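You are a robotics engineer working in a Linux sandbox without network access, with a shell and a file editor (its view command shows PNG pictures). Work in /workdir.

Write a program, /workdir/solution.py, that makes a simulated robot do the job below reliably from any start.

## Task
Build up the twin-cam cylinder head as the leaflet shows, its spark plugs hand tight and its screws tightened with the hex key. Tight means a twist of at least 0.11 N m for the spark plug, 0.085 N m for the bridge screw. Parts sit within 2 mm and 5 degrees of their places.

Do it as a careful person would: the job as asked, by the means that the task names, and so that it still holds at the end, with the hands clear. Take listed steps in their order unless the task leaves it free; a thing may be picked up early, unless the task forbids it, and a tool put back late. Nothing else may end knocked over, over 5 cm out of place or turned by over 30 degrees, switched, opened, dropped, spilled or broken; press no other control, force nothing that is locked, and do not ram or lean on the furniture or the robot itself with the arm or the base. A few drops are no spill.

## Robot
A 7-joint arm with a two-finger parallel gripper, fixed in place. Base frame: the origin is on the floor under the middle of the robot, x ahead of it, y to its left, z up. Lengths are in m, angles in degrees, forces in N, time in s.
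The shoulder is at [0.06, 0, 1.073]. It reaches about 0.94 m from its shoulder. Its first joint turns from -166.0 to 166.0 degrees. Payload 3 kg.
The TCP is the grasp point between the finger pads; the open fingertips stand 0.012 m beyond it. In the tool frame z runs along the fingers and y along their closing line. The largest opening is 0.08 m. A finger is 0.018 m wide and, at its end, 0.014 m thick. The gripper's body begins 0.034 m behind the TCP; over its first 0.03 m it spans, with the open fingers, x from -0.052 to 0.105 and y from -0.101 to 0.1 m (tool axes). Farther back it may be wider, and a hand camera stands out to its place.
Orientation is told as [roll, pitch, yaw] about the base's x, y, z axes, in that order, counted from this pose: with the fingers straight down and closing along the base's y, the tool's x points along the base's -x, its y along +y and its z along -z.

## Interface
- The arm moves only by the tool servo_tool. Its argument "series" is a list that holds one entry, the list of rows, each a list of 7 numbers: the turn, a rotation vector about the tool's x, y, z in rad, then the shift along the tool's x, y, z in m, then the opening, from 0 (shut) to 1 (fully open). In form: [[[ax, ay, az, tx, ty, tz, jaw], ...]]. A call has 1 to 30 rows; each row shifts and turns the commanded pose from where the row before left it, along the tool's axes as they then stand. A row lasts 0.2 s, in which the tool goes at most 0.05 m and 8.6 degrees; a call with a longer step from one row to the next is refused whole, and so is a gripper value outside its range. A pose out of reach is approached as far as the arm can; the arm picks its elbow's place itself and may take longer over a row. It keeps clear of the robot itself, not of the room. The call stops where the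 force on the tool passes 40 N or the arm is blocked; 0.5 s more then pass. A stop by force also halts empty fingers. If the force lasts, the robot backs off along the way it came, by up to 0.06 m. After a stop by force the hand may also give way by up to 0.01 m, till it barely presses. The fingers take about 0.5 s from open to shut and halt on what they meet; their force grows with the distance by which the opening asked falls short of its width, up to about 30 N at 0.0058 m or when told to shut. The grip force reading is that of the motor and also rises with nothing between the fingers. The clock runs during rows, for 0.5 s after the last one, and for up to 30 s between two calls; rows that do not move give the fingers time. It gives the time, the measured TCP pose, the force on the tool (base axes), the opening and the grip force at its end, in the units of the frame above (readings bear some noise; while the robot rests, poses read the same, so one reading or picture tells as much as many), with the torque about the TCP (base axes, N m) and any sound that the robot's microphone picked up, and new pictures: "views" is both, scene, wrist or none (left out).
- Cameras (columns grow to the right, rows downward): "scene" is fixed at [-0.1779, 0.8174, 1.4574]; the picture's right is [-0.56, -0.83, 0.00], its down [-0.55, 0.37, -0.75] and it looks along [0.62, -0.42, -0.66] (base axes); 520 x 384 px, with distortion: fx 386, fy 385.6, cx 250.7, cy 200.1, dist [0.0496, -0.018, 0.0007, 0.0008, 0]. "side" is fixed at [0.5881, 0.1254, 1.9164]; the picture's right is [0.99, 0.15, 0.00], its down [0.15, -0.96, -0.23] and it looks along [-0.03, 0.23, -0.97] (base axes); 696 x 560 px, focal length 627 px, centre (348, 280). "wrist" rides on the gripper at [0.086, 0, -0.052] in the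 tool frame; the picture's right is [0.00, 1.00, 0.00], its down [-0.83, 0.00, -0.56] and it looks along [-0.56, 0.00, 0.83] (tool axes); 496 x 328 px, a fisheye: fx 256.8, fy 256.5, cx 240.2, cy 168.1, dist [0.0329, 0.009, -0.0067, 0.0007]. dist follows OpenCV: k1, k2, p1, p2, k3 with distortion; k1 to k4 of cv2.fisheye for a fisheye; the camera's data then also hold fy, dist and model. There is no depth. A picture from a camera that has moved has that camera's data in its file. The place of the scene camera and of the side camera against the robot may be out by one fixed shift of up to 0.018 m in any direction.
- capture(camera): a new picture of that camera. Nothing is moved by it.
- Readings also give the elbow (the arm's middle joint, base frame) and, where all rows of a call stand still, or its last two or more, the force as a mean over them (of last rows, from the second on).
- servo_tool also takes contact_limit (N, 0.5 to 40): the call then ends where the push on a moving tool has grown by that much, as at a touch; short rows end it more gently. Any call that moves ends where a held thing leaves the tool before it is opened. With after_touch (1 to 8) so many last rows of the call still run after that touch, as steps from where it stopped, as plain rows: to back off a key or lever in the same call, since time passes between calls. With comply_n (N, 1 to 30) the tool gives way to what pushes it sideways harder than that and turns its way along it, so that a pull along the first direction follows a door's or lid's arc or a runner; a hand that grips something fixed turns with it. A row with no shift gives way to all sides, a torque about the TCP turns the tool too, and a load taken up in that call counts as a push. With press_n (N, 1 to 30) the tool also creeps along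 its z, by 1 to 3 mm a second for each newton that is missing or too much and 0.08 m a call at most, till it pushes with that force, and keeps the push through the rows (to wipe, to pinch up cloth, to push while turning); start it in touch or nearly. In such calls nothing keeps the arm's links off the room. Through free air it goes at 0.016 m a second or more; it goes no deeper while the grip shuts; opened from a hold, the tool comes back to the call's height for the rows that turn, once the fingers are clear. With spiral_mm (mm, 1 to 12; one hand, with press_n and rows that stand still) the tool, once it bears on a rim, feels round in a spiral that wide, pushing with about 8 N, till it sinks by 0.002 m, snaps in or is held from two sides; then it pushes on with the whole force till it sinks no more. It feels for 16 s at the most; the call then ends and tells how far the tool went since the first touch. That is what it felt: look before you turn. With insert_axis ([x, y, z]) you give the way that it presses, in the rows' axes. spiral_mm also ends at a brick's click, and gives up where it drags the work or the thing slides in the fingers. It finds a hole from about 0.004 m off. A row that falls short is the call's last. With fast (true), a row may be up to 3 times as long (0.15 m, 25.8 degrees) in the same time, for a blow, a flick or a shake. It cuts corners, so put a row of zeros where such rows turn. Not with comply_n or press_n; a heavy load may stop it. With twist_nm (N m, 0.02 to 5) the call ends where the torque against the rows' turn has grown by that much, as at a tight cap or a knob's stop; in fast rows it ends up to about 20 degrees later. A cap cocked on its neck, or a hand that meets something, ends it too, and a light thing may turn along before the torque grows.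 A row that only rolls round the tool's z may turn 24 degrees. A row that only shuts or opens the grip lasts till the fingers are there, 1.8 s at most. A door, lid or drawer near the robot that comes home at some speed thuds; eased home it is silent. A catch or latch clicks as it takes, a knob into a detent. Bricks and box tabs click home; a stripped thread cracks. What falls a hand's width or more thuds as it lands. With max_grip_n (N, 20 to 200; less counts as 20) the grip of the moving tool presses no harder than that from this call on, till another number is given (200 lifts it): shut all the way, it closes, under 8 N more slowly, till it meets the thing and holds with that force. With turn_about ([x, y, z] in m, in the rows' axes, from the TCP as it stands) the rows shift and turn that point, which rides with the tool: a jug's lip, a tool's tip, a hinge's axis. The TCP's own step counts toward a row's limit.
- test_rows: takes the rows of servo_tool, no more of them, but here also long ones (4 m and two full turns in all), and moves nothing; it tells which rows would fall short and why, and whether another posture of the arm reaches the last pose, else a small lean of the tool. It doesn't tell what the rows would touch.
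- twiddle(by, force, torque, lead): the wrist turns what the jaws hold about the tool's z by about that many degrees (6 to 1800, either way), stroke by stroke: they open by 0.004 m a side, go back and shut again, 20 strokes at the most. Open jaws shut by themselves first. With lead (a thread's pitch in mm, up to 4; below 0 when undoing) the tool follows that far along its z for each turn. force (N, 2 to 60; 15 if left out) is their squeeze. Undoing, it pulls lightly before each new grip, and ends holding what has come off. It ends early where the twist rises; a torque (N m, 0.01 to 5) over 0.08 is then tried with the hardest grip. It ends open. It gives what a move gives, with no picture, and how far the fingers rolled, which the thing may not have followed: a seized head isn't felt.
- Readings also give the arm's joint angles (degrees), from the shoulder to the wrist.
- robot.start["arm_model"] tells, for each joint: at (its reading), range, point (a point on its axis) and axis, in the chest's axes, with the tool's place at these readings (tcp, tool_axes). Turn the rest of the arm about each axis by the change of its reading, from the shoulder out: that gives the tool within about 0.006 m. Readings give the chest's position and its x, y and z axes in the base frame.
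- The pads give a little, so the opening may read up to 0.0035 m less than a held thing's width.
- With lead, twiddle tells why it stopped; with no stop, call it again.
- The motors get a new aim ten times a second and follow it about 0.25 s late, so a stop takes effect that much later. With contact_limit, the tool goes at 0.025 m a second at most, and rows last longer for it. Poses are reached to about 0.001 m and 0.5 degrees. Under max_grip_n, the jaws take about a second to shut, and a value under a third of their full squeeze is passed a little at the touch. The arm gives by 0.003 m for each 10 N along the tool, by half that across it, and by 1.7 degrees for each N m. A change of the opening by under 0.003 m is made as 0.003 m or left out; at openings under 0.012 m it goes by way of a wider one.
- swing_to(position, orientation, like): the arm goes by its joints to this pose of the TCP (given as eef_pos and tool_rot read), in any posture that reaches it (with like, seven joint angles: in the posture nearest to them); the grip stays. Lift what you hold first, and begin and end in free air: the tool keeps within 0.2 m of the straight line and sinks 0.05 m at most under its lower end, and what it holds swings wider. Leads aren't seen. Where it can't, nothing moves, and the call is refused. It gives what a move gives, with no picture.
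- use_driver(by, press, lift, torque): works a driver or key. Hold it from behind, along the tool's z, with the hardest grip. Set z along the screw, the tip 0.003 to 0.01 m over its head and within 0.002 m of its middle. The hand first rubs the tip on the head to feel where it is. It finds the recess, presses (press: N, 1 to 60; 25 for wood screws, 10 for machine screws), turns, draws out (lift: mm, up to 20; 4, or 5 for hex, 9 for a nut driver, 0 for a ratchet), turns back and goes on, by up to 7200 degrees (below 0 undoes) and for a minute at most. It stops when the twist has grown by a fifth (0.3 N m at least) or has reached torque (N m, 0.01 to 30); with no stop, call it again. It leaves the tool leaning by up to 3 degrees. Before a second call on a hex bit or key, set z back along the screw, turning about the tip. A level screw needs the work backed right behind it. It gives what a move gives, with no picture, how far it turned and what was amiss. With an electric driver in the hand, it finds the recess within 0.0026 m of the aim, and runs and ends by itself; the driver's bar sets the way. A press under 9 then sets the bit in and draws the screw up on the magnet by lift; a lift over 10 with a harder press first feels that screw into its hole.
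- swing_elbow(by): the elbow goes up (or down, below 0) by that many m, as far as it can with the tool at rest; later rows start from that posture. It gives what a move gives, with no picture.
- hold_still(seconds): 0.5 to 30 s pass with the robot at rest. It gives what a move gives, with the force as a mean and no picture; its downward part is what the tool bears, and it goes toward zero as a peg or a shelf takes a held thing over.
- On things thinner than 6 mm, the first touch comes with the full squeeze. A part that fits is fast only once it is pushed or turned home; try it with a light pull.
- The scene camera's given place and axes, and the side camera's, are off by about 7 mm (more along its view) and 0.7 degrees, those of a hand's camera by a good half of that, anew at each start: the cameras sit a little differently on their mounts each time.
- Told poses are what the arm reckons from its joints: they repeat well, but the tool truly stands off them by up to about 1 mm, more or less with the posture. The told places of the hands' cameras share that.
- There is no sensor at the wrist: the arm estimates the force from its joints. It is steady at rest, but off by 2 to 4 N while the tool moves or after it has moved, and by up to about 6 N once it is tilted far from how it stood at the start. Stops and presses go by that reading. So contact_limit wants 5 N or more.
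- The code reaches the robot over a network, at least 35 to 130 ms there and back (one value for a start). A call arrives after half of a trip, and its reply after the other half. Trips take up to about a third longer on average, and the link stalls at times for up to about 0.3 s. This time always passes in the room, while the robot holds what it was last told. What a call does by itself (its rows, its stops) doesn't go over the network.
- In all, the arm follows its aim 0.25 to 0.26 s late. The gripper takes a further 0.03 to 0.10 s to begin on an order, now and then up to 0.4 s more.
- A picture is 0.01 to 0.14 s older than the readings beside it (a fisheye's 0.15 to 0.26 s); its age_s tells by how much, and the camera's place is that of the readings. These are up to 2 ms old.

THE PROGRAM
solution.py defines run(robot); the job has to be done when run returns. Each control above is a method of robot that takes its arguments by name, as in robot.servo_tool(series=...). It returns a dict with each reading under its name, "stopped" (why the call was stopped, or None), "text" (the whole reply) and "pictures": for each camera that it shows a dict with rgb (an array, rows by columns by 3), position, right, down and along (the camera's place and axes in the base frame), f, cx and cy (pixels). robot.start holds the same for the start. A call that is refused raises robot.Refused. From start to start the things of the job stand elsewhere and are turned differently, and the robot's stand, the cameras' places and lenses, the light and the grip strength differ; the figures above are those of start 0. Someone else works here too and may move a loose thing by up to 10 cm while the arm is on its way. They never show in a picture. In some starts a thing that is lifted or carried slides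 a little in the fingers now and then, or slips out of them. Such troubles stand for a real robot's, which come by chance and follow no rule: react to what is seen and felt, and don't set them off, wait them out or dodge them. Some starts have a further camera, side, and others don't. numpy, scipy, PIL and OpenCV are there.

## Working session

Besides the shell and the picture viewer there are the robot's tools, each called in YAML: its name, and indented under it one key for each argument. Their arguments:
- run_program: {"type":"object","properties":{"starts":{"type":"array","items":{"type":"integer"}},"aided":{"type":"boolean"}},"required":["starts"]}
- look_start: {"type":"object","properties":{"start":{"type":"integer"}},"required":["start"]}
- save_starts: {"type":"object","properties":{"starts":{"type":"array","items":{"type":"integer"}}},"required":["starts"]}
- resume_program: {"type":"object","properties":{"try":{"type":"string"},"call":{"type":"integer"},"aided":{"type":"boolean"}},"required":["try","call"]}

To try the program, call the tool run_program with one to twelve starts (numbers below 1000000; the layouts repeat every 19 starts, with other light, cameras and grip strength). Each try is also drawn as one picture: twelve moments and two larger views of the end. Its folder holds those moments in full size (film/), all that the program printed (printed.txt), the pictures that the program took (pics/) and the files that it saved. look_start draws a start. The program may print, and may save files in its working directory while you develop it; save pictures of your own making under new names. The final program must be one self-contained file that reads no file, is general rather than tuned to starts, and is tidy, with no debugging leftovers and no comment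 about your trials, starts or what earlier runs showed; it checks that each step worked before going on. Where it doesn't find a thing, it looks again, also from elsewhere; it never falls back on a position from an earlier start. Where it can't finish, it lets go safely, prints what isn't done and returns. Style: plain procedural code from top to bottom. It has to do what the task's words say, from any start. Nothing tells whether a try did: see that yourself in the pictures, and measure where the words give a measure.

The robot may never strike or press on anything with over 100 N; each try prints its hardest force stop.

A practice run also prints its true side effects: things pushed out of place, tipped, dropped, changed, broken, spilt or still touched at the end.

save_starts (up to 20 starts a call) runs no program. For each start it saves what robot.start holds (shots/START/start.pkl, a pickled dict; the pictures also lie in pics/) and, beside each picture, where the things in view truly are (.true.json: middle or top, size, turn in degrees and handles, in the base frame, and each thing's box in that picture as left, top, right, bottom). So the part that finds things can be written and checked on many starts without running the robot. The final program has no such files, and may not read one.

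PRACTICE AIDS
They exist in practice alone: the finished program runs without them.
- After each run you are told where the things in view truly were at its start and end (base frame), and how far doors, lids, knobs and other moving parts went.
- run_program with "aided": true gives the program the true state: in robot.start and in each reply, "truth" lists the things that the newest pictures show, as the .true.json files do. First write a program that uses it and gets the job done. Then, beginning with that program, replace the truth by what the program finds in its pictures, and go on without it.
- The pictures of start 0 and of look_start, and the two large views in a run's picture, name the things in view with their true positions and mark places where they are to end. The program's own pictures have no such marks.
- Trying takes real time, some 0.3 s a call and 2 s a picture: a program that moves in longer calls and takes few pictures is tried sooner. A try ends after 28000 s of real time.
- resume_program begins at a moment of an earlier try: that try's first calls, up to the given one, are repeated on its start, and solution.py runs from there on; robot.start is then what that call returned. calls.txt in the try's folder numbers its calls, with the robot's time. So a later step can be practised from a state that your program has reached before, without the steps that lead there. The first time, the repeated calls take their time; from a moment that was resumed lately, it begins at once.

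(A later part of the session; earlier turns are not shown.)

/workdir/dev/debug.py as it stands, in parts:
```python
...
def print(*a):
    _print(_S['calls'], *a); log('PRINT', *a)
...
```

run_program:
  starts: [34,36,37,24,22,26]
  aided: true

```text
start 34: the program ran to its end; ended at 2304 s after 863 calls; force stops 0; side effects: ch key on the floor; picture: runs/029_start34/film.png
truly, at the start (base frame, m): large tappet middle [0.45, 0.129, 0.752], turned 5.0 degrees; large tappet middle [0.526, 0.06, 0.752], turned 159.0 degrees; large tappet middle [0.538, 0.231, 0.752], turned 114.0 degrees; large tappet middle [0.545, 0.175, 0.752], turned -140.0 degrees; small tappet middle [0.482, -0.075, 0.752], turned 13.0 degrees; small tappet middle [0.5, 0.329, 0.752], turned 117.0 degrees; small tappet middle [0.583, 0.088, 0.752], turned -8.0 degrees; small tappet middle [0.429, -0.251, 0.752], turned 40.0 degrees; inlet camshaft middle [0.645, 0.134, 0.776], turned -89.0 degrees; exhaust camshaft middle [0.83, 0.197, 0.758], turned -94.0 degrees; bearing bridge middle [0.499, -0.196, 0.749], turned 11.0 degrees; bearing bridge middle [0.732, -0.396, 0.749], turned -63.0 degrees; spark plug middle [0.447, -0.446, 0.75], turned -159.0 degrees; spark plug middle [0.61, -0.399, 0.75], turned 8.0 degrees; bridge screw middle [0.659, -0.304, 0.744], turned -163.0 degrees; bridge screw middle [0.83, -0.143, 0.744], turned -78.0 degrees
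truly, at the end (base frame, m): large tappet middle [0.45, 0.129, 0.752], turned 5.0 degrees; large tappet middle [0.526, 0.06, 0.752], turned 159.0 degrees; large tappet middle [0.538, 0.231, 0.752], turned 114.0 degrees; large tappet middle [0.545, 0.175, 0.752], turned -140.0 degrees; small tappet middle [0.482, -0.075, 0.752], turned 13.0 degrees; small tappet middle [0.5, 0.329, 0.752], turned 117.0 degrees; small tappet middle [0.583, 0.088, 0.752], turned -8.0 degrees; small tappet middle [0.429, -0.251, 0.752], turned 40.0 degrees; inlet camshaft middle [0.645, 0.134, 0.776], turned -89.0 degrees; exhaust camshaft middle [0.83, 0.197, 0.758], turned -94.0 degrees; bearing bridge middle [0.66, -0.238, 0.854], turned 90.0 degrees; bearing bridge middle [0.66, -0.062, 0.854], turned -90.0 degrees; spark plug middle [0.447, -0.446, 0.75], turned -159.0 degrees; spark plug middle [0.61, -0.399, 0.75], turned 8.0 degrees; bridge screw middle [0.596, -0.062, 0.858], turned 138.0 degrees; bridge screw middle [0.724, -0.238, 0.858], turned -100.0 degrees
115 Trying again: the arm did not get there: stopped in row 2: the held thing left the tool; the commanded pose is now the measured one
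273 Trying again: the key has not stayed in the block
768 block 14 the key has slipped out of the fingers
862 Stopped: no key is to be found
863 end t=2304 cpu=146

start 36: the program ran to its end; ended at 2124 s after 769 calls; force stops 0; side effects: none; picture: runs/029_start36/film.png
truly, at the start (base frame, m): large tappet middle [0.135, 0.526, 0.752], turned -132.0 degrees; large tappet middle [0.048, 0.518, 0.752], turned -93.0 degrees; large tappet middle [-0.056, 0.599, 0.752], turned -40.0 degrees; large tappet middle [0.335, 0.8, 0.752], turned -174.0 degrees; small tappet middle [0.066, 0.62, 0.752], turned 123.0 degrees; small tappet middle [0.309, 0.609, 0.752], turned -87.0 degrees; small tappet middle [0.137, 0.455, 0.752], turned 6.0 degrees; small tappet middle [0.26, 0.366, 0.752], turned -162.0 degrees; inlet camshaft middle [0.155, 0.669, 0.776], turned -42.0 degrees; exhaust camshaft middle [0.212, 0.725, 0.776], turned -42.0 degrees; bearing bridge middle [0.583, 0.302, 0.749], turned 118.0 degrees; bearing bridge middle [0.546, 0.195, 0.749], turned -131.0 degrees; spark plug middle [0.356, 0.279, 0.75], turned 79.0 degrees; spark plug middle [0.639, 0.069, 0.75], turned 179.0 degrees; bridge screw middle [0.754, 0.294, 0.744], turned -136.0 degrees; bridge screw middle [0.295, 0.255, 0.744], turned -111.0 degrees
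truly, at the end (base frame, m): large tappet middle [0.135, 0.526, 0.752], turned -132.0 degrees; large tappet middle [0.048, 0.518, 0.752], turned -93.0 degrees; large tappet middle [-0.056, 0.599, 0.752], turned -40.0 degrees; large tappet middle [0.335, 0.8, 0.752], turned -174.0 degrees; small tappet middle [0.066, 0.62, 0.752], turned 123.0 degrees; small tappet middle [0.309, 0.609, 0.752], turned -87.0 degrees; small tappet middle [0.137, 0.455, 0.752], turned 6.0 degrees; small tappet middle [0.26, 0.366, 0.752], turned -162.0 degrees; inlet camshaft middle [0.155, 0.669, 0.776], turned -42.0 degrees; exhaust camshaft middle [0.212, 0.725, 0.776], turned -42.0 degrees; bearing bridge middle [0.458, 0.405, 0.854], turned -45.0 degrees; bearing bridge middle [0.333, 0.529, 0.854], turned 135.0 degrees; spark plug middle [0.356, 0.279, 0.75], turned 79.0 degrees; spark plug middle [0.639, 0.069, 0.75], turned 179.0 degrees; bridge screw middle [0.288, 0.484, 0.857], turned 91.0 degrees; bridge screw middle [0.379, 0.574, 0.857], turned 87.0 degrees
180 Trying again: the screw has slipped out of the fingers
769 end t=2124 cpu=104

start 37: the program ran to its end; ended at 2343 s after 810 calls; force stops 0; side effects: none; picture: runs/029_start37/film.png
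truly, at the start (base frame, m): large tappet middle [0.921, 0.118, 0.752], turned 145.0 degrees; large tappet middle [0.576, -0.002, 0.752], turned 156.0 degrees; large tappet middle [0.584, 0.168, 0.752], turned 69.0 degrees; large tappet middle [0.842, -0.01, 0.752], turned -91.0 degrees; small tappet middle [0.492, 0.157, 0.752], turned 54.0 degrees; small tappet middle [0.589, 0.114, 0.752], turned 85.0 degrees; small tappet middle [0.492, -0.016, 0.752], turned -83.0 degrees; small tappet middle [0.499, 0.271, 0.752], turned -91.0 degrees; inlet camshaft middle [0.69, 0.188, 0.776], turned -90.0 degrees; exhaust camshaft middle [0.58, 0.339, 0.758], turned -80.0 degrees; bearing bridge middle [0.744, -0.281, 0.749], turned 88.0 degrees; bearing bridge middle [0.56, -0.162, 0.749], turned 156.0 degrees; spark plug middle [0.481, -0.331, 0.75], turned -25.0 degrees; spark plug middle [0.545, -0.557, 0.75], turned -141.0 degrees; bridge screw middle [0.725, -0.382, 0.744], turned -34.0 degrees; bridge screw middle [0.497, -0.448, 0.744], turned -167.0 degrees
truly, at the end (base frame, m): large tappet middle [0.921, 0.118, 0.752], turned 145.0 degrees; large tappet middle [0.576, -0.002, 0.752], turned 156.0 degrees; large tappet middle [0.584, 0.168, 0.752], turned 69.0 degrees; large tappet middle [0.842, -0.01, 0.752], turned -91.0 degrees; small tappet middle [0.492, 0.157, 0.752], turned 54.0 degrees; small tappet middle [0.589, 0.114, 0.752], turned 85.0 degrees; small tappet middle [0.492, -0.016, 0.752], turned -83.0 degrees; small tappet middle [0.499, 0.271, 0.752], turned -91.0 degrees; inlet camshaft middle [0.69, 0.188, 0.776], turned -90.0 degrees; exhaust camshaft middle [0.58, 0.339, 0.758], turned -80.0 degrees; bearing bridge middle [0.71, -0.188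, 0.854], turned 90.0 degrees; bearing bridge middle [0.71, -0.012, 0.854], turned 90.0 degrees; spark plug middle [0.481, -0.331, 0.75], turned -25.0 degrees; spark plug middle [0.545, -0.557, 0.75], turned -141.0 degrees; bridge screw middle [0.646, -0.012, 0.858], turned -178.0 degrees; bridge screw middle [0.774, -0.012, 0.858], turned 112.0 degrees
810 end t=2343 cpu=120

start 24: the program ran to its end; ended at 3143 s after 1080 calls; force stops 0; side effects: none; picture: runs/029_start24/film.png
truly, at the start (base frame, m): large tappet middle [0.164, 0.689, 0.752], turned 18.0 degrees; large tappet middle [0.081, 0.703, 0.752], turned -157.0 degrees; large tappet middle [0.141, 0.765, 0.752], turned 60.0 degrees; large tappet middle [0.161, 0.573, 0.752], turned -133.0 degrees; small tappet middle [0.322, 0.38, 0.752], turned 39.0 degrees; small tappet middle [0.273, 0.588, 0.752], turned -98.0 degrees; small tappet middle [0.038, 0.665, 0.752], turned 115.0 degrees; small tappet middle [0.242, 0.524, 0.752], turned -25.0 degrees; inlet camshaft middle [0.279, 0.753, 0.776], turned -56.0 degrees; exhaust camshaft middle [0.348, 0.793, 0.776], turned -56.0 degrees; bearing bridge middle [0.626, 0.398, 0.749], turned -30.0 degrees; bearing bridge middle [0.665, 0.252, 0.749], turned -120.0 degrees; spark plug middle [0.733, 0.438, 0.75], turned 53.0 degrees; spark plug middle [0.416, 0.361, 0.75], turned 76.0 degrees; bridge screw middle [0.346, 0.622, 0.744], turned -177.0 degrees; bridge screw middle [0.292, 0.491, 0.744], turned -155.0 degrees
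truly, at the end (base frame, m): large tappet middle [0.164, 0.689, 0.752], turned 18.0 degrees; large tappet middle [0.081, 0.703, 0.752], turned -157.0 degrees; large tappet middle [0.141, 0.765, 0.752], turned 60.0 degrees; large tappet middle [0.161, 0.573, 0.752], turned -133.0 degrees; small tappet middle [0.322, 0.38, 0.752], turned 39.0 degrees; small tappet middle [0.273, 0.588, 0.752], turned -98.0 degrees; small tappet middle [0.038, 0.665, 0.752], turned 115.0 degrees; small tappet middle [0.242, 0.524, 0.752], turned -25.0 degrees; inlet camshaft middle [0.276, 0.76, 0.776], turned -57.0 degrees; exhaust camshaft middle [0.347, 0.797, 0.776], turned -57.0 degrees; bearing bridge middle [0.528, 0.475, 0.854], turned 135.0 degrees; bearing bridge middle [0.404, 0.6, 0.854], turned -45.0 degrees; spark plug middle [0.733, 0.438, 0.75], turned 53.0 degrees; spark plug middle [0.416, 0.361, 0.75], turned 76.0 degrees; bridge screw middle [0.574, 0.521, 0.858], turned 10.0 degrees; bridge screw middle [0.449, 0.645, 0.858], turned -23.0 degrees
61 Trying again: the bridge has slipped out of the fingers
83 Trying again: the bridge does not go into its place
132 Trying again: the bridge does not go into its place
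160 Trying again: the bridge does not go into its place
178 Trying again: the bridge has slipped out of the fingers
441 Trying again: the fingers did not get hold of the screw
1080 end t=3143 cpu=266

start 22: the program ran to its end; ended at 2321 s after 803 calls; force stops 0; side effects: none; picture: runs/029_start22/film.png
truly, at the start (base frame, m): large tappet middle [0.527, 0.426, 0.752], turned -138.0 degrees; large tappet middle [0.495, 0.291, 0.752], turned 83.0 degrees; large tappet middle [0.531, 0.23, 0.752], turned 154.0 degrees; large tappet middle [0.539, 0.355, 0.752], turned -178.0 degrees; small tappet middle [0.469, 0.192, 0.752], turned 174.0 degrees; small tappet middle [0.689, 0.407, 0.752], turned -86.0 degrees; small tappet middle [0.42, 0.192, 0.752], turned -82.0 degrees; small tappet middle [0.54, 0.495, 0.752], turned 117.0 degrees; inlet camshaft middle [0.49, 0.039, 0.759], turned 88.0 degrees; exhaust camshaft middle [0.761, 0.251, 0.776], turned -103.0 degrees; bearing bridge middle [0.676, -0.292, 0.749], turned -105.0 degrees; bearing bridge middle [0.726, -0.226, 0.749], turned 78.0 degrees; spark plug middle [0.545, -0.041, 0.75], turned -19.0 degrees; spark plug middle [0.599, -0.193, 0.75], turned 7.0 degrees; bridge screw middle [0.429, -0.112, 0.744], turned -172.0 degrees; bridge screw middle [0.667, -0.143, 0.744], turned 104.0 degrees
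truly, at the end (base frame, m): large tappet middle [0.527, 0.426, 0.752], turned -138.0 degrees; large tappet middle [0.495, 0.291, 0.752], turned 83.0 degrees; large tappet middle [0.531, 0.23, 0.752], turned 154.0 degrees; large tappet middle [0.539, 0.355, 0.752], turned -178.0 degrees; small tappet middle [0.469, 0.192, 0.752], turned 174.0 degrees; small tappet middle [0.689, 0.407, 0.752], turned -86.0 degrees; small tappet middle [0.42, 0.192, 0.752], turned -82.0 degrees; small tappet middle [0.54, 0.495, 0.752], turned 117.0 degrees; inlet camshaft middle [0.49, 0.039, 0.759], turned 88.0 degrees; exhaust camshaft middle [0.761, 0.251, 0.776], turned -103.0 degrees; bearing bridge middle [0.66, -0.088, 0.854], turned -90.0 degrees; bearing bridge middle [0.66, 0.088, 0.854], turned -90.0 degrees; spark plug middle [0.545, -0.041, 0.75], turned -19.0 degrees; spark plug middle [0.599, -0.193, 0.75], turned 7.0 degrees; bridge screw middle [0.724, 0.088, 0.857], turned 60.0 degrees; bridge screw middle [0.724, -0.088, 0.858], turned 63.0 degrees
803 end t=2321 cpu=133

start 26: the program ran to its end; ended at 2598 s after 874 calls; force stops 1, the hardest at 40 N; side effects: none; picture: runs/029_start26/film.png
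truly, at the start (base frame, m): large tappet middle [0.68, 0.416, 0.752], turned 164.0 degrees; large tappet middle [0.34, 0.489, 0.752], turned -109.0 degrees; large tappet middle [0.285, 0.547, 0.752], turned 159.0 degrees; large tappet middle [0.265, 0.175, 0.752], turned -152.0 degrees; small tappet middle [0.313, 0.4, 0.752], turned -114.0 degrees; small tappet middle [0.447, 0.69, 0.752], turned 84.0 degrees; small tappet middle [0.286, 0.236, 0.752], turned 176.0 degrees; small tappet middle [0.271, 0.298, 0.752], turned -37.0 degrees; inlet camshaft middle [0.445, 0.49, 0.776], turned -101.0 degrees; exhaust camshaft middle [0.523, 0.469, 0.776], turned -101.0 degrees; bearing bridge middle [0.435, 0.04, 0.749], turned 109.0 degrees; bearing bridge middle [0.608, 0.203, 0.749], turned 170.0 degrees; spark plug middle [0.434, -0.114, 0.75], turned -127.0 degrees; spark plug middle [0.547, 0.058, 0.75], turned 134.0 degrees; bridge screw middle [0.318, 0.1, 0.744], turned -108.0 degrees; bridge screw middle [0.242, -0.248, 0.744], turned -168.0 degrees
truly, at the end (base frame, m): large tappet middle [0.68, 0.416, 0.752], turned 164.0 degrees; large tappet middle [0.34, 0.489, 0.752], turned -109.0 degrees; large tappet middle [0.285, 0.547, 0.752], turned 159.0 degrees; large tappet middle [0.265, 0.175, 0.752], turned -152.0 degrees; small tappet middle [0.313, 0.4, 0.752], turned -114.0 degrees; small tappet middle [0.447, 0.69, 0.752], turned 84.0 degrees; small tappet middle [0.286, 0.236, 0.752], turned 176.0 degrees; small tappet middle [0.271, 0.298, 0.752], turned -37.0 degrees; inlet camshaft middle [0.445, 0.49, 0.776], turned -101.0 degrees; exhaust camshaft middle [0.523, 0.469, 0.776], turned -101.0 degrees; bearing bridge middle [0.46, 0.288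, 0.854], turned -90.0 degrees; bearing bridge middle [0.46, 0.112, 0.854], turned 90.0 degrees; spark plug middle [0.434, -0.114, 0.75], turned -127.0 degrees; spark plug middle [0.547, 0.058, 0.75], turned 134.0 degrees; bridge screw middle [0.396, 0.112, 0.857], turned -140.0 degrees; bridge screw middle [0.524, 0.288, 0.858], turned 27.0 degrees
655 Trying again: the arm did not get there: stopped in row 4: the held thing left the tool; the commanded pose is now the measured one
874 end t=2598 cpu=144
```

```bash
cd /workdir && cat > dev/t61.py <<'E'
import json,glob,numpy as np
np.set_printoptions(suppress=True,linewidth=170)
for f in sorted(glob.glob('/workdir/runs/029*/exp.txt')):
    print(f[-20:])
    for l in open(f):
        r=json.loads(l)
        if r['kind']=='driver':
            print(' blk',r['block'],'spin',r['spin'],'press',r['press'],'held',r['held'],'end',np.round(np.array(r['b'])-r['screw'],1),r['turned'],'dt %.0f'%r['dt'],(r['stopped'] or '')[:30])
E
python3 dev/t61.py
```

```text
/029_start22/exp.txt
 blk 8 spin -60.0 press 6.0 held [2.9, 0.2, 108.0] end [ 0.  -0.4 -1.6] 89.0 dt 29 
 blk 8 spin 120.0 press 6.0 held [2.9, 0.1, 108.0] end [ 0.1 -0.3 -2.6] 89.0 dt 15 
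 blk 9 spin 45.0 press 6.0 held [3.2, 0.0, 107.6] end [-0.1 -0.7 -1.7] 89.0 dt 47 
 blk 9 spin 45.0 press 4.0 held [3.2, 0.1, 107.4] end [ 0.1 -0.6 -2.8] 89.0 dt 13 
 blk 10 spin 45.0 press 6.0 held [3.1, 0.2, 107.7] end [ 0.4 -0.2 -2.4] 89.0 dt 33 
 blk 10 spin 45.0 press 4.0 held [3.2, 0.2, 107.5] end [ 0.4 -0.4 -2.6] 89.0 dt 22 
 blk 11 spin -60.0 press 6.0 held [3.3, 0.1, 107.4] end [ 0.5 -3.4  2.4] 89.0 dt 54 
 blk 11 spin -60.0 press 10.0 held [3.5, -0.0, 107.3] end [ 0.3 -0.8 -2. ] 89.0 dt 16 
 blk 12 spin -60.0 press 6.0 held [2.8, -0.1, 107.9] end [ 0.5 -0.2 -3. ] 89.0 dt 32 
 blk 12 spin 120.0 press 4.0 held [2.9, -0.0, 108.0] end [ 0.4 -0.1 -2.4] 89.0 dt 17 
 blk 13 spin -60.0 press 4.0 held [3.2, 0.1, 107.4] end [ 2.  -3.   0.4] 71.0 dt 63 the bit has found no recess
 blk 13 spin 45.0 press 10.0 held [3.5, 0.0, 106.9] end [ 0.6 -0.5 -2.8] 88.0 dt 32 
 blk 14 spin -60.0 press 6.0 held [3.6, 0.2, 107.1] end [-0.1  1.2  0.7] 31.0 dt 63 the bit has found no recess
 blk 14 spin -60.0 press 4.0 held [3.8, 0.0, 107.1] end [ 2.3 -0.7  1.5] 88.0 dt 47 
 blk 15 spin 120.0 press 10.0 held [3.9, 0.0, 107.1] end [ 0.2 -0.5 -2.5] 89.0 dt 23 
 blk 15 spin 45.0 press 4.0 held [3.7, 0.1, 107.1] end [ 0.1 -0.5 -2. ] 89.0 dt 14 
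/029_start24/exp.txt
 blk 8 spin -60.0 press 4.0 held [3.3, 0.0, 99.0] end [-0.2 -0.4 -1.6] 89.0 dt 29 
 blk 8 spin -60.0 press 10.0 held [3.1, 0.0, 99.4] end [ 0.1  0.2 -2.4] 89.0 dt 40 
 blk 9 spin -60.0 press 6.0 held [3.2, 0.1, 98.7] end [ 0.3 -0.1 -1.2] 89.0 dt 25 
 blk 9 spin 45.0 press 4.0 held [3.1, 0.0, 98.8] end [-0.4 -0.5 -2.1] 89.0 dt 13 
 blk 10 spin 45.0 press 10.0 held [3.3, 0.0, 98.6] end [ 0.4 -0.1 -0.9] 89.0 dt 37 
 blk 10 spin 45.0 press 6.0 held [3.4, 0.1, 98.5] end [-0.6 -0.3 -1.6] 89.0 dt 12 
 blk 11 spin -60.0 press 4.0 held [3.6, 0.1, 98.6] end [ 0.2 -0.4 -1.6] 89.0 dt 27 
 blk 11 spin -60.0 press 6.0 held [3.5, 0.1, 98.6] end [-0.6  0.  -1.7] 89.0 dt 27 
 blk 12 spin 45.0 press 10.0 held [3.8, 0.0, 98.4] end [-0.5  0.  -2.5] 89.0 dt 21 
 blk 12 spin -60.0 press 6.0 held [4.2, 0.0, 98.4] end [ 0.1 -0.2 -3.7] 89.0 dt 40 
 blk 13 spin -60.0 press 10.0 held [4.2, 0.0, 98.3] end [ 7.   0.6 -9. ] 89.0 dt 46 
 blk 13 spin 120.0 press 4.0 held [4.9, -0.3, 98.2] end [ 0.4 -0.7 -1.5] 89.0 dt 13 
 blk 14 spin -60.0 press 6.0 held [4.5, -0.0, 98.3] end [ 4.2 -1.8  1.7] 89.0 dt 54 
 blk 14 spin 45.0 press 10.0 held [4.3, -0.0, 98.5] end [-0.4 -0.3 -2.8] 89.0 dt 12 
 blk 15 spin -60.0 press 6.0 held [4.6, 0.0, 98.0] end [1.  2.  1.9] 89.0 dt 51 
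 blk 15 spin 120.0 press 4.0 held [4.8, 0.1, 98.0] end [ 0.2 -0.5 -2. ] 89.0 dt 14 
/029_start26/exp.txt
 blk 8 spin 45.0 press 6.0 held [-0.3, -0.2, 101.5] end [ 1.1 -0.1 -1.5] 89.0 dt 20 
 blk 8 spin 120.0 press 6.0 held [0.3, 0.2, 101.3] end [ 0.1 -0.9 -3.1] 89.0 dt 12 
 blk 9 spin 45.0 press 4.0 held [0.6, -0.2, 100.3] end [1.3 1.  1.4] 0.0 dt 48 the bit has found no recess
 blk 9 spin 120.0 press 4.0 held [2.0, -0.1, 99.8] end [ 0.9 -0.8 -1.8] 89.0 dt 36 
 blk 10 spin 45.0 press 6.0 held [1.2, -0.2, 99.9] end [-0.3  0.  -1.3] 88.0 dt 46 
 blk 10 spin 45.0 press 10.0 held [1.8, -0.3, 99.7] end [ 0.7 -0.4 -2. ] 89.0 dt 33 
 blk 11 spin -60.0 press 4.0 held [1.6, -0.1, 99.2] end [ 0.2 -0.1  2.6] 89.0 dt 53 
 blk 11 spin 120.0 press 10.0 held [1.7, -0.2, 99.6] end [-0.8 -1.  -0.8] 88.0 dt 17 
 blk 12 spin -60.0 press 10.0 held [1.1, -0.0, 99.4] end [ 0.7 -0.7 -1.7] 89.0 dt 26 
 blk 12 spin -60.0 press 6.0 held [0.6, 0.1, 99.5] end [-0.6 -0.4 -2.8] 88.0 dt 34 
 blk 13 spin -60.0 press 6.0 held [1.5, -0.2, 98.7] end [1.4 1.4 0.7] 0.0 dt 63 the bit has found no recess
 blk 13 spin -60.0 press 10.0 held [1.8, 0.3, 98.5] end [ 5.9  3.7 -9.2] 0.0 dt 63 the bit has found no recess
 blk 14 spin 120.0 press 10.0 held [2.8, -0.2, 98.1] end [ 0.8 -0.5 -2.7] 89.0 dt 21 
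 blk 14 spin -60.0 press 6.0 held [2.3, -0.1, 98.1] end [ 0.3  0.5 -2.6] 89.0 dt 20 
 blk 15 spin 45.0 press 4.0 held [2.1, -0.2, 98.3] end [-0.4  0.8 -1.7] 89.0 dt 29 
 blk 15 spin 120.0 press 10.0 held [2.1, -0.2, 98.6] end [ 0.3 -0.1 -2.1] 89.0 dt 14 
/029_start34/exp.txt
 blk 8 spin 45.0 press 10.0 held [7.8, -0.5, 99.2] end [ 1.1 -1.2 -1.3] 89.0 dt 21 
 blk 8 spin 120.0 press 4.0 held [8.4, 0.6, 99.0] end [ 0.  -0.2 -1.5] 89.0 dt 13 
 blk 9 spin -60.0 press 6.0 held [8.7, 0.4, 98.9] end [ 0.2  0.6 -1.9] 88.0 dt 48 
 blk 9 spin 45.0 press 4.0 held [9.4, 0.2, 98.6] end [ 0.5 -0.2 -2.1] 89.0 dt 15 
 blk 10 spin 120.0 press 10.0 held [9.9, 0.1, 98.2] end [ 2.   0.5 -0.4] 0.0 dt 57 the bit has found no recess
 blk 10 spin -60.0 press 6.0 held [8.4, 1.0, 97.8] end [ 0.2 -1.7 -2.2] 89.0 dt 43 
 blk 11 spin 45.0 press 6.0 held [8.4, 0.4, 97.4] end [ 1.2 -0.7 -1.3] 89.0 dt 24 
 blk 11 spin 45.0 press 6.0 held [9.3, 0.2, 97.4] end [ 0.6 -0.7 -1.3] 89.0 dt 12 
 blk 12 spin -60.0 press 10.0 held [9.0, 0.3, 97.6] end [-0.1 -1.1 -1.6] 89.0 dt 27 
 blk 12 spin 120.0 press 6.0 held [8.0, 0.2, 97.7] end [0.4 0.2 0. ] 0.0 dt 30 the bit has found no recess
 blk 13 spin 120.0 press 10.0 held [10.3, 0.5, 97.0] end [-0.3  0.5 -1.9] 89.0 dt 22 
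 blk 13 spin 45.0 press 6.0 held [10.9, 0.6, 97.6] end [ 0.3  0.3 -3.2] 89.0 dt 12 
/029_start36/exp.txt
 blk 8 spin 120.0 press 4.0 held [2.5, -0.1, 98.7] end [-0.8  1.3  0.9] 0.0 dt 54 the bit has found no recess
 blk 8 spin 45.0 press 4.0 held [0.7, 0.3, 98.0] end [ 0.1  0.1 -1.8] 88.0 dt 28 
 blk 9 spin 120.0 press 10.0 held [0.3, 0.3, 98.3] end [ 0.9 -2.1  1.3] 89.0 dt 24 
 blk 9 spin 45.0 press 6.0 held [0.0, 0.2, 98.1] end [-0.1 -0.3 -3. ] 89.0 dt 39 
 blk 10 spin -60.0 press 6.0 held [0.1, 0.2, 98.0] end [1.5 5.8 1.4] 0.0 dt 63 the bit has found no recess
 blk 10 spin 45.0 press 6.0 held [0.7, 0.1, 97.7] end [-0.5 -0.5 -2. ] 89.0 dt 12 
 blk 11 spin 120.0 press 10.0 held [0.7, 0.1, 97.7] end [ 0.7 -1.1 -1.1] 89.0 dt 21 
 blk 11 spin -60.0 press 4.0 held [0.4, 0.5, 97.6] end [ 0.2 -0.2 -2.2] 88.0 dt 23 
 blk 12 spin 120.0 press 6.0 held [1.0, 0.1, 97.0] end [ 0.3 -0.8 -1.7] 89.0 dt 24 
 blk 12 spin 45.0 press 4.0 held [0.7, 0.3, 97.1] end [-0.2 -0.4 -2.1] 89.0 dt 37 
 blk 13 spin 120.0 press 6.0 held [1.0, 0.3, 97.4] end [ 0.5 -0.4 -3.1] 89.0 dt 19 
 blk 13 spin 45.0 press 4.0 held [0.5, 0.3, 97.4] end [-0.1 -0.4 -2.9] 89.0 dt 13 
 blk 14 spin 45.0 press 6.0 held [0.6, 0.3, 97.5] end [ 0.2 -0.4 -2.2] 88.0 dt 23 
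 blk 14 spin 120.0 press 4.0 held [1.1, 0.2, 97.3] end [-0.4 -1.  -2.1] 89.0 dt 13 
 blk 15 spin -60.0 press 6.0 held [1.0, 0.1, 97.1] end [-0.1 -0.7 -1.7] 89.0 dt 23 
 blk 15 spin -60.0 press 10.0 held [1.2, 0.1, 97.1] end [ 0.2 -0.8 -1.6] 88.0 dt 22 
/029_start37/exp.txt
 blk 8 spin -60.0 press 10.0 held [7.0, -0.2, 95.8] end [-1.5  4.6 -2.6] 41.0 dt 63 the bit has found no recess
 blk 8 spin -60.0 press 6.0 held [7.0, 0.9, 95.8] end [ 1.2  1.4 -5.5] 89.0 dt 24 
 blk 9 spin 45.0 press 10.0 held [6.3, 1.0, 96.0] end [ 5.6 -0.9  3. ] 41.0 dt 70 
 blk 9 spin 120.0 press 4.0 held [0.2, -0.2, 99.8] end [-0.3 -0.9 -1.5] 89.0 dt 22 
 blk 10 spin -60.0 press 10.0 held [0.0, -0.2, 99.7] end [ 0.1 -0.6 -1.8] 89.0 dt 56 
 blk 10 spin -60.0 press 10.0 held [0.8, 0.2, 99.7] end [-0.4 -0.6 -2.8] 89.0 dt 39 
 blk 11 spin 120.0 press 10.0 held [0.5, -0.2, 99.5] end [-0.2  0.2 -1.4] 89.0 dt 21 
 blk 11 spin 120.0 press 4.0 held [0.7, -0.3, 99.3] end [-0.4 -0.6 -2.1] 89.0 dt 14 
 blk 12 spin -60.0 press 10.0 held [0.7, -0.1, 99.2] end [-0.4 -1.2 -1.1] 89.0 dt 28 
 blk 12 spin 45.0 press 10.0 held [0.1, -0.2, 99.0] end [-0.1 -1.5 -1.4] 89.0 dt 14 
 blk 13 spin 45.0 press 6.0 held [0.8, 0.6, 99.0] end [-0.8  0.3 -1.1] 88.0 dt 20 
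 blk 13 spin 120.0 press 6.0 held [1.0, 0.1, 98.9] end [-0.1 -0.9 -2. ] 89.0 dt 12 
 blk 14 spin 120.0 press 6.0 held [0.5, -0.0, 98.8] end [-0.4 -0.4 -3.2] 89.0 dt 23 
 blk 14 spin -60.0 press 10.0 held [0.2, -0.2, 98.5] end [ 0.1 -0.4 -4.6] 89.0 dt 48 
 blk 15 spin -60.0 press 10.0 held [0.8, 0.1, 98.1] end [-0.7 -0.2 -1.6] 89.0 dt 24 
 blk 15 spin -60.0 press 6.0 held [1.1, -0.3, 98.0] end [-0.1 -0.6 -2.7] 89.0 dt 19 
```

```bash
cd /workdir && cat > dev/t62.py <<'E'
import json,glob,sys,numpy as np
np.set_printoptions(suppress=True,linewidth=170)
for f in sorted(glob.glob('/workdir/runs/029_start%s/exp.txt'%sys.argv[1])):
    print(f[-20:]); b=-1
    for l in open(f):
        r=json.loads(l)
        if r['kind']=='peck':
            s=np.array(r['screw'])
            if r['block']!=b: b=r['block']; print('block',b,r['held'])
            if b>=int(sys.argv[2]): break
            A,B,C,D=(np.round(np.array(r[k])-s,1) for k in 'abcd')
            print(' p',int(r['press']),A[:2],'z',B[2],C[2],D[2],'xy',C[:2],'Fz',r['fb'][2],r['fc'][2],'Tz',r['tc'][2],r['td'][2])
E
python3 dev/t62.py 37 5
```

```text
/029_start37/exp.txt
block 0 [-0.2, -0.0, 100.6]
 p 4 [-1.4 -0.2] z 1.7 0.5 -2.1 xy [-0.6 -0.1] Fz 3.2 3.7 Tz 0.0 -0.02
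 p 4 [-0.8 -1.1] z 0.5 -2.4 -2.4 xy [-0.4 -0.4] Fz 4.2 2.9 Tz 0.03 0.16
 p 4 [ 1.3 -0.8] z 1.4 1.5 -0.8 xy [0.9 0.4] Fz 3.8 4.8 Tz 0.08 -0.46
 p 6 [-1.5  0.3] z 1.9 1.9 1.9 xy [-0.8  1.7] Fz 4.2 4.8 Tz 0.01 0.1
 p 6 [0.6 0.2] z -1.7 -1.9 -1.6 xy [0.3 0.1] Fz 6.6 4.9 Tz 0.16 0.1
 p 9 [0.7 0.1] z 1.7 1.5 1.6 xy [1.3 0.2] Fz 8.9 8.2 Tz 0.05 0.06
 p 6 [ 0.9 -0.3] z 1.6 -2.1 -2.1 xy [ 1.  -0.4] Fz 5.8 4.8 Tz 0.07 0.07
 p 4 [ 1.1 -0.1] z -2.2 -2.5 -2.4 xy [ 0.4 -0.2] Fz 3.9 4.1 Tz 0.14 0.0
 p 6 [-0.7  0.5] z -2.1 -2.4 -2.1 xy [0.8 1. ] Fz 5.3 5.1 Tz 0.03 0.07
block 1 [1.3, -0.2, 100.0]
 p 6 [-1.9 -0.4] z 2.0 -1.8 -1.9 xy [-0.6  0.1] Fz 5.3 5.2 Tz 0.03 0.01
 p 6 [ 0.5 -0.3] z 1.7 1.7 -2.0 xy [0.4 0.1] Fz 5.9 5.3 Tz 0.11 0.09
 p 4 [ 0.9 -0.7] z 0.4 -2.2 -2.0 xy [ 0.  -0.2] Fz 3.5 4.1 Tz 0.06 0.06
 p 9 [0.6 0.7] z -2.1 -2.3 -2.3 xy [0.7 0.8] Fz 9.2 8.5 Tz 0.12 0.11
 p 6 [0.1 0. ] z 1.2 1.1 1.1 xy [ 0.5 -0.2] Fz 6.1 6.4 Tz 0.09 0.1
 p 6 [ 0.4 -1.2] z 1.3 -2.2 -6.7 xy [0.6 0.1] Fz 6.1 -0.4 Tz -0.04 -8.23
 p 4 [-0.2  0.1] z 0.9 1.0 0.9 xy [-1.5  1.3] Fz 4.1 3.7 Tz 0.1 0.02
 p 6 [0.3 1. ] z 0.8 1.0 0.9 xy [-1.2  1.1] Fz 6.3 6.2 Tz 0.01 -0.03
 p 4 [-2.   0.8] z 1.1 -2.5 -2.7 xy [-1.2  0.6] Fz 3.7 0.3 Tz 0.07 0.05
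block 2 [2.1, -0.9, 99.4]
 p 9 [0.  1.5] z 1.1 -3.1 -3.7 xy [1.6 2.1] Fz 8.7 10.3 Tz 0.01 0.07
 p 9 [ 0.8 -1.5] z 0.0 -0.3 -0.6 xy [ 0.9 -1. ] Fz 8.6 7.5 Tz 0.07 -0.03
 p 6 [-0.5 -0.1] z -0.8 -0.7 -0.8 xy [0.2 0.6] Fz 6.4 6.0 Tz -0.02 -0.04
 p 6 [-1.8  0.8] z -1.0 -0.9 -1.1 xy [-0.8  0.6] Fz 5.2 3.8 Tz 0.2 0.01
 p 4 [ 0.  -0.8] z -1.3 -1.2 -1.3 xy [ 0.8 -0.7] Fz 4.9 3.7 Tz 0.14 -0.04
 p 4 [-0.3  0.9] z -1.3 -1.3 -1.3 xy [-0.3  0.8] Fz 4.1 2.5 Tz -0.02 0.05
 p 9 [ 0.5 -0.8] z -13.1 -13.7 -14.1 xy [ 0.9 -0.8] Fz 6.2 9.4 Tz 0.03 0.01
 p 9 [0.1 0.2] z -14.3 -15.0 -15.7 xy [2.1 1.4] Fz 7.0 9.0 Tz 0.08 0.08
 p 4 [ 1.4 -0.5] z -5.8 -15.7 -20.1 xy [ 1.6 -0.1] Fz -0.7 3.7 Tz 0.1 0.11
block 3 [1.1, 0.2, 100.7]
 p 6 [ 0.3 -1.5] z 1.8 1.7 -2.3 xy [-0.6 -0.4] Fz 6.0 5.6 Tz 0.02 0.08
 p 6 [-0.6  0.3] z 0.5 -2.4 -2.6 xy [-0.4  0.5] Fz 6.0 6.2 Tz 0.14 0.01
 p 4 [0.8 0.1] z 1.2 0.2 0.1 xy [-0.1  0.8] Fz 3.9 1.0 Tz 0.1 0.05
 p 9 [-1.   0.3] z 0.1 -0.2 -3.0 xy [0.2 1. ] Fz 7.5 7.9 Tz 0.08 0.12
 p 4 [-0.2 -0.9] z 0.6 -2.9 -3.1 xy [-0.3  0.2] Fz 4.5 4.9 Tz -0.01 -0.01
 p 9 [-0.7  0.9] z -2.9 -3.6 -3.3 xy [0.2 1.9] Fz 9.5 8.0 Tz 0.01 0.12
 p 9 [-0.2  0.1] z 0.0 -4.0 -4.2 xy [1. 1.] Fz 9.2 8.3 Tz 0.06 0.05
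 p 4 [0.1 0.7] z -4.0 -4.2 -4.1 xy [0.6 0.8] Fz 5.5 3.9 Tz -0.01 -0.02
 p 9 [-0.7  1.6] z -1.8 -5.4 -5.4 xy [0.4 2.1] Fz 8.6 9.8 Tz -0.06 0.02
block 4 [3.5, -0.1, 97.3]
 p 4 [-0.5 -1.3] z -2.1 -2.2 -2.1 xy [-0.4 -0.3] Fz 3.7 2.2 Tz 0.02 -0.06
 p 4 [ 0.1 -0.4] z -2.2 -2.2 -2.3 xy [ 0.  -0.4] Fz 4.0 3.0 Tz 0.04 0.09
 p 6 [-0.7  0.2] z 0.7 -2.1 -2.3 xy [-0.1  0.9] Fz 6.0 6.3 Tz 0.0 0.03
 p 6 [-0.4  0.6] z 0.0 -2.4 -2.4 xy [0.8 0.7] Fz 4.8 6.3 Tz 0.01 -0.01
 p 4 [ 1.6 -0.7] z 1.2 -0.6 -2.4 xy [1.9 0.2] Fz 4.4 -1.3 Tz 0.02 0.09
 p 6 [-0.9  0. ] z 1.2 1.1 -0.2 xy [-0.9  1.7] Fz 4.6 6.3 Tz 0.01 -0.05
 p 9 [-0.2 -0.7] z 1.0 0.5 0.1 xy [2.2 1.5] Fz 9.3 9.7 Tz 0.04 0.08
 p 6 [-0.2  0.3] z 0.4 -3.5 -4.9 xy [0.8 0.4] Fz 6.5 0.4 Tz 0.06 -4.34
 p 4 [1.2 0.7] z 2.7 2.7 2.8 xy [2.1 2.3] Fz 2.5 3.8 Tz 0.04 0.03
block 5 [2.0, -0.3, 103.1]
```

```bash
cd /workdir && cat > dev/t62.py <<'E'
import json,glob,sys,numpy as np
np.set_printoptions(suppress=True,linewidth=170,precision=2)
R=[]
for f in sorted(glob.glob('/workdir/runs/029_start*/exp.txt')):
    P=[r for r in map(json.loads,open(f)) if r['kind']=='peck']
    for b in range(8):
        Q=[r for r in P if r['block']==b]
        if not Q: continue
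        Zs=np.array([[r[k][2]-r['screw'][2] for k in 'bcd'] for r in Q])
        if Zs.min()<-5 or Zs.max()>4: continue
        for r,z in zip(Q,Zs):
            R.append([*(np.array(r['a'])-r['screw'])[:2],r['press'],*(z<-1.2),*(np.array(r['c'])-r['a'])[:2]])
R=np.array(R); rad=np.hypot(R[:,0],R[:,1]); print(len(R))
for p in (4,6,9):
    for lo,hi in ((0,.6),(.6,1.2),(1.2,3)):
        m=(R[:,2]==p)&(rad>=lo)&(rad<hi); print(p,lo,m.sum(),R[m,3:6].mean(0),R[m&(R[:,4]==0),6:].mean(0))
for ax in (0,1):
    for lo,hi in ((-3,-1),(-1,-.3),(-.3,.3),(.3,1),(1,3)):
        m=(R[:,ax]>=lo)&(R[:,ax]<hi); print('xy'[ax],lo,m.sum(),R[m,3:6].mean(0))
E
python3 dev/t62.py; awk '$1>=760 && $1<=769' runs/029_start34/all.txt | cut -c1-260; echo; awk '$1>=648 && $1<=656' runs/029_start26/all.txt | cut -c1-260; awk '$1>=648 && $1<=700' runs/029_start26/log.txt | grep -v CHECK| cut -c1-150 | head -30
```

```text
333
4 0 22 [0.09 0.64 0.82] [0.15 0.24]
4 0.6 45 [0.11 0.53 0.71] [0.04 0.08]
4 1.2 52 [0.04 0.27 0.44] [0.18 0.04]
6 0 18 [0.28 0.94 1.  ] [0.8 0.8]
6 0.6 40 [0.25 0.55 0.72] [0.29 0.56]
6 1.2 46 [0.02 0.2  0.48] [0.17 0.59]
9 0 19 [0.37 0.58 0.79] [0.74 0.58]
9 0.6 53 [0.19 0.51 0.66] [0.55 0.69]
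9 1.2 38 [0.08 0.29 0.45] [0.03 0.97]
x -3 32 [0.03 0.12 0.38]
x -1 73 [0.14 0.4  0.56]
x -0.3 103 [0.21 0.63 0.77]
x 0.3 74 [0.09 0.49 0.66]
x 1 51 [0.1  0.29 0.55]
y -3 32 [0.06 0.31 0.44]
y -1 66 [0.21 0.48 0.62]
y -0.3 107 [0.13 0.5  0.7 ]
y 0.3 73 [0.15 0.51 0.68]
y 1 55 [0.07 0.31 0.53]
760 servo_tool 2056.4 <-94.9 72.9 164.1|0.00 -0.00 -1.00> rot [ 0.1  0.2 39.6] F [-0.6  1.2  2.5] T [0.01, -0.23, 0.1] open 17.0 g 21.0 J [  6  27 -13  94   7  60 -48] {} 3 
761 servo_tool 2057.6 <-94.9 72.4 154.2|0.01 0.00 -1.00> rot [-0.4  0.  40.1] F [0.  0.1 1.3] T [0.03, -0.11, 0.15] open 17.0 g 20.9 J [  6  28 -13  95   7  58 -49] {} 3 
762 servo_tool 2059.0 <-94.5 72.9 154.6|-0.01 0.00 -1.00> rot [ 0.3 -0.3 39.6] F [1.5 1.8 0.5] T [-0.07, 0.1, 0.09] open 17.0 g 20.9 J [  6  28 -13  95   8  58 -49] {} 4 
763 servo_tool 2060.4 <-94.5 72.9 154.4|0.00 -0.00 -1.00> rot [ 0.   0.1 39.6] F [ 0.6 -0.2 -0.1] T [0.05, 0.0, 0.04] open 17.0 g 20.9 J [  6  28 -13  94   7  58 -48] {} 4 
764 use_driver 2072.3 <-86.8 63.9 147.7|0.08 0.07 -0.99> rot [  0.2  -6.1 -48.5] F [1.1 0.4 1.1] T [-0.08, 0.0, -0.08] open 17.0 g 21.1 J [ 20  27 -28 102  10  50  38] {'by': 90, 'press': 6.0, 'lift': 5, 'torque': 0.25}  turned: 89.0
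765 servo_tool 2075.9 <-87.9 63.7 165.9|0.08 0.06 -1.00> rot [ -0.3  -5.7 -46.1] F [ 0.4  0.5 -0.3] T [0.11, 0.02, 0.0] open 17.0 g 21.3 J [ 20  25 -27 101   9  53  36] {} 15 
766 servo_tool 2079.6 <189.2 -64.9 185.8|-0.00 0.00 -1.00> rot [ 0.  -0.2 20.7] F [0.8 0.9 1. ] T [0.06, -0.01, -0.06] open 17.0 g 20.8 J [-12  20 -23 104   9  58 -59] {} 13 
767 servo_tool 2080.6 <188.4 -64.8 185.5|-0.00 0.00 -1.00> rot [ 0.  -0.2 21.2] F [1.1 0.3 0.7] T [0.07, 0.01, -0.07] open 17.0 g 21.1 J [-12  20 -23 104   9  58 -59] {'views': 'wrist'} 2 
768 servo_tool 2083.0 <130.0 -63.4 171.3|-0.01 -0.00 -1.00> rot [ 0.2 -0.3 60.5] F [1.  0.6 2.3] T [0.05, 0.08, -0.07] open 0.0 g 15.2 J [-12  15 -16 111   6  54 -92] {} 14 heard: thud | stopped in row 8: the held thing left the tool; the commanded pose is now
769 servo_tool 2084.4 <129.9 -63.2 171.4|-0.01 -0.00 -1.00> rot [ 0.2 -0.3 60.5] F [1.  0.6 2.6] T [0.04, 0.03, -0.08] open 24.1 g 0.0 J [-12  15 -16 111   6  55 -92] {} 3 heard: thud, thud, thud, thud

648 servo_tool 1584.4 <445.9 50.3 117.0|-0.00 -0.00 -1.00> rot [ 0.1  0.  65.6] F [ 2.2  0.  -0.9] T [-0.1, 0.47, 0.08] open 79.6 g 0.0 J [-16   5 -13 134   2  41 -96] {'views': 'wrist'} 2 
649 servo_tool 1586.6 <410.9 66.0 75.2|-0.00 -0.00 -1.00> rot [ 0.3  0.  48.5] F [ 2.2 -0.4  0.1] T [0.06, 0.35, 0.0] open 79.6 g 0.1 J [ -7  10 -17 135   5  36 -77] {} 5 
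650 servo_tool 1587.7 <410.9 66.0 75.6|-0.00 -0.00 -1.00> rot [ 0.3  0.  48.5] F [ 2.4  0.2 -0.2] T [0.01, 0.41, -0.04] open 79.6 g 0.0 J [ -7  10 -17 135   5  36 -77] {'views': 'wrist'} 2 
651 servo_tool 1589.4 <410.9 66.0 75.6|-0.00 -0.00 -1.00> rot [ 0.3  0.  48.5] F [ 2.4  0.2 -0.3] T [0.02, 0.41, -0.04] open 23.8 g 0.1 J [ -7  10 -17 135   5  36 -77] {} 3 
652 servo_tool 1590.3 <411.7 64.6 69.2|-0.00 -0.00 -1.00> rot [ 0.3  0.  48.5] F [1.7 0.7 0.4] T [0.04, 0.39, 0.07] open 23.8 g 0.0 J [ -8  11 -17 135   6  35 -77] {} 1 
653 servo_tool 1593.7 <410.5 65.5 30.9|-0.01 0.00 -1.00> rot [ 0.2 -0.4 48.5] F [ 3.9 -0.5  0.9] T [0.01, 0.5, 0.2] open 23.8 g 0.0 J [ -9  16 -15 135   9  29 -80] {'contact_limit': 6} 14 
654 servo_tool 1595.2 <410.5 65.5 31.0|-0.01 0.00 -1.00> rot [ 0.1 -0.4 48.5] F [ 3.9 -0.5  1. ] T [0.01, 0.49, 0.2] open 17.0 g 21.9 J [ -9  16 -15 135   9  29 -80] {} 3 
655 servo_tool 1596.8 <411.0 65.6 74.9|-0.01 0.00 -1.00> rot [ 0.1 -0.4 48.5] F [ 3.2 -1.1  0. ] T [0.12, 0.49, -0.02] open 0.0 g 17.3 J [ -8  10 -16 135   6  35 -77] {} 4 stopped in row 4: the held thing left the tool; the commanded pose is now the measured o
656 servo_tool 1598.2 <411.1 65.7 75.1|-0.01 0.00 -1.00> rot [ 0.1 -0.4 48.5] F [ 3.3 -1.1  0.1] T [0.11, 0.5, -0.02] open 24.1 g 0.0 J [ -8  10 -16 135   6  35 -77] {} 3 
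 648  1584        refit -> 0.8201 key<411.0 65.8 30.3|0.00 0.00 1.00> [cam644 cam646 cam648] 
 648  1584        refit -> 0.8151 key<411.0 65.8 30.3|0.00 0.00 1.00> [cam644 cam646 cam648] 
 648  1584    fetch key <0.0 -64.0 180.0|0.00 0.00 1.00>
 648  1584      best_pick -> {cost=0.1059 thing=key<411.0 65.8 30.3|0.00 0.00 1.00> number=1 tool=<411.0 65.8 30.3|-0.00 -0.00 -1.00> way=[0. 0. 1.]} 
 648  1584      approach key<411.0 65.8 30.3|0.00 0.00 1.00> <411.0 65.8 30.3|-0.00 -0.00 -1.00> 0.0235 [0. 0. 1.]
 650  1588        refit -> 0.7453 key<411.3 65.4 30.5|0.00 0.00 1.00> [cam650] 
 653  1594        lower -> 0.0003924 <410.5 65.5 30.9|-0.01 0.00 -1.00> off [0.1 0.8 0.4] F [ 3.9 -0.5  0.9]
 653  1594      approach -> True 
 654  1595      grasp -> None grip(use 0 w 16) n1 open 17.0
 655  1597      * servo_tool <411.0 65.6 74.9|-0.01 0.00 -1.00> F [ 3.2 -1.1  0. ] stopped in row 4: the held thing left the tool; the commanded pose 
 655  1597  PRINT Trying again: the arm did not get there: stopped in row 4: the held thing left the tool; the commanded pose is now the measured one
 655  1597  recover
 656  1598    find_again key<411.5 65.2 74.5|0.00 -0.00 1.00>
 656  1598      forget key<411.5 65.2 74.5|0.00 -0.00 1.00>
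 656  1598      look_round [ 0.524 -0.213  0.85 ]
 662  1616          refit -> 0.7833 key<410.3 69.9 30.4|-0.01 0.05 1.00> [cam658 cam660 cam662] 
 662  1616          refit -> 0.7773 key<410.3 69.9 30.4|-0.01 0.05 1.00> [cam658 cam660 cam662] 
 662  1616          FOUND key<410.3 69.9 30.4|-0.01 0.05 1.00> 
 662  1616        search -> None missing []
 662  1616  hold_key screw<88.0 64.0 20.7|0.00 0.00 1.00>
 662  1616    fetch key <0.0 -64.0 180.0|0.00 0.00 1.00>
 662  1616      best_pick -> {cost=1.979 thing=key<410.3 69.9 30.4|-0.01 0.05 1.00> number=1 tool=<410.3 69.9 30.4|0.01 -0.05 -1.00> way=[0. 0. 1.]} 
 662  1616      approach key<410.3 69.9 30.4|-0.01 0.05 1.00> <410.3 69.9 30.4|0.01 -0.05 -1.00> 0.0235 [0. 0. 1.]
 665  1626        refit -> 0.7547 key<410.2 70.0 30.5|-0.01 0.05 1.00> [cam665] 
 668  1632        lower -> -0.0002451 <410.0 69.8 30.3|0.01 -0.05 -1.00> off [-0.1  0.3 -0.2] F [3.6 0.1 0.3]
 668  1632      approach -> True 
 669  1634      grasp -> None grip(use 0 w 16) n1 open 17.0
 670  1635    fetch -> <0.0 -64.0 180.0|0.00 0.00 -1.00> 
 673  1644    gauge -> 0.001081 cam673  held-nominal [-0.2  0.1 -1.5]
 676  1649  * servo_tool <90.2 62.9 154.6|-0.00 -0.00 -1.00> F [ 1.1 -0.2  3.4] 
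```

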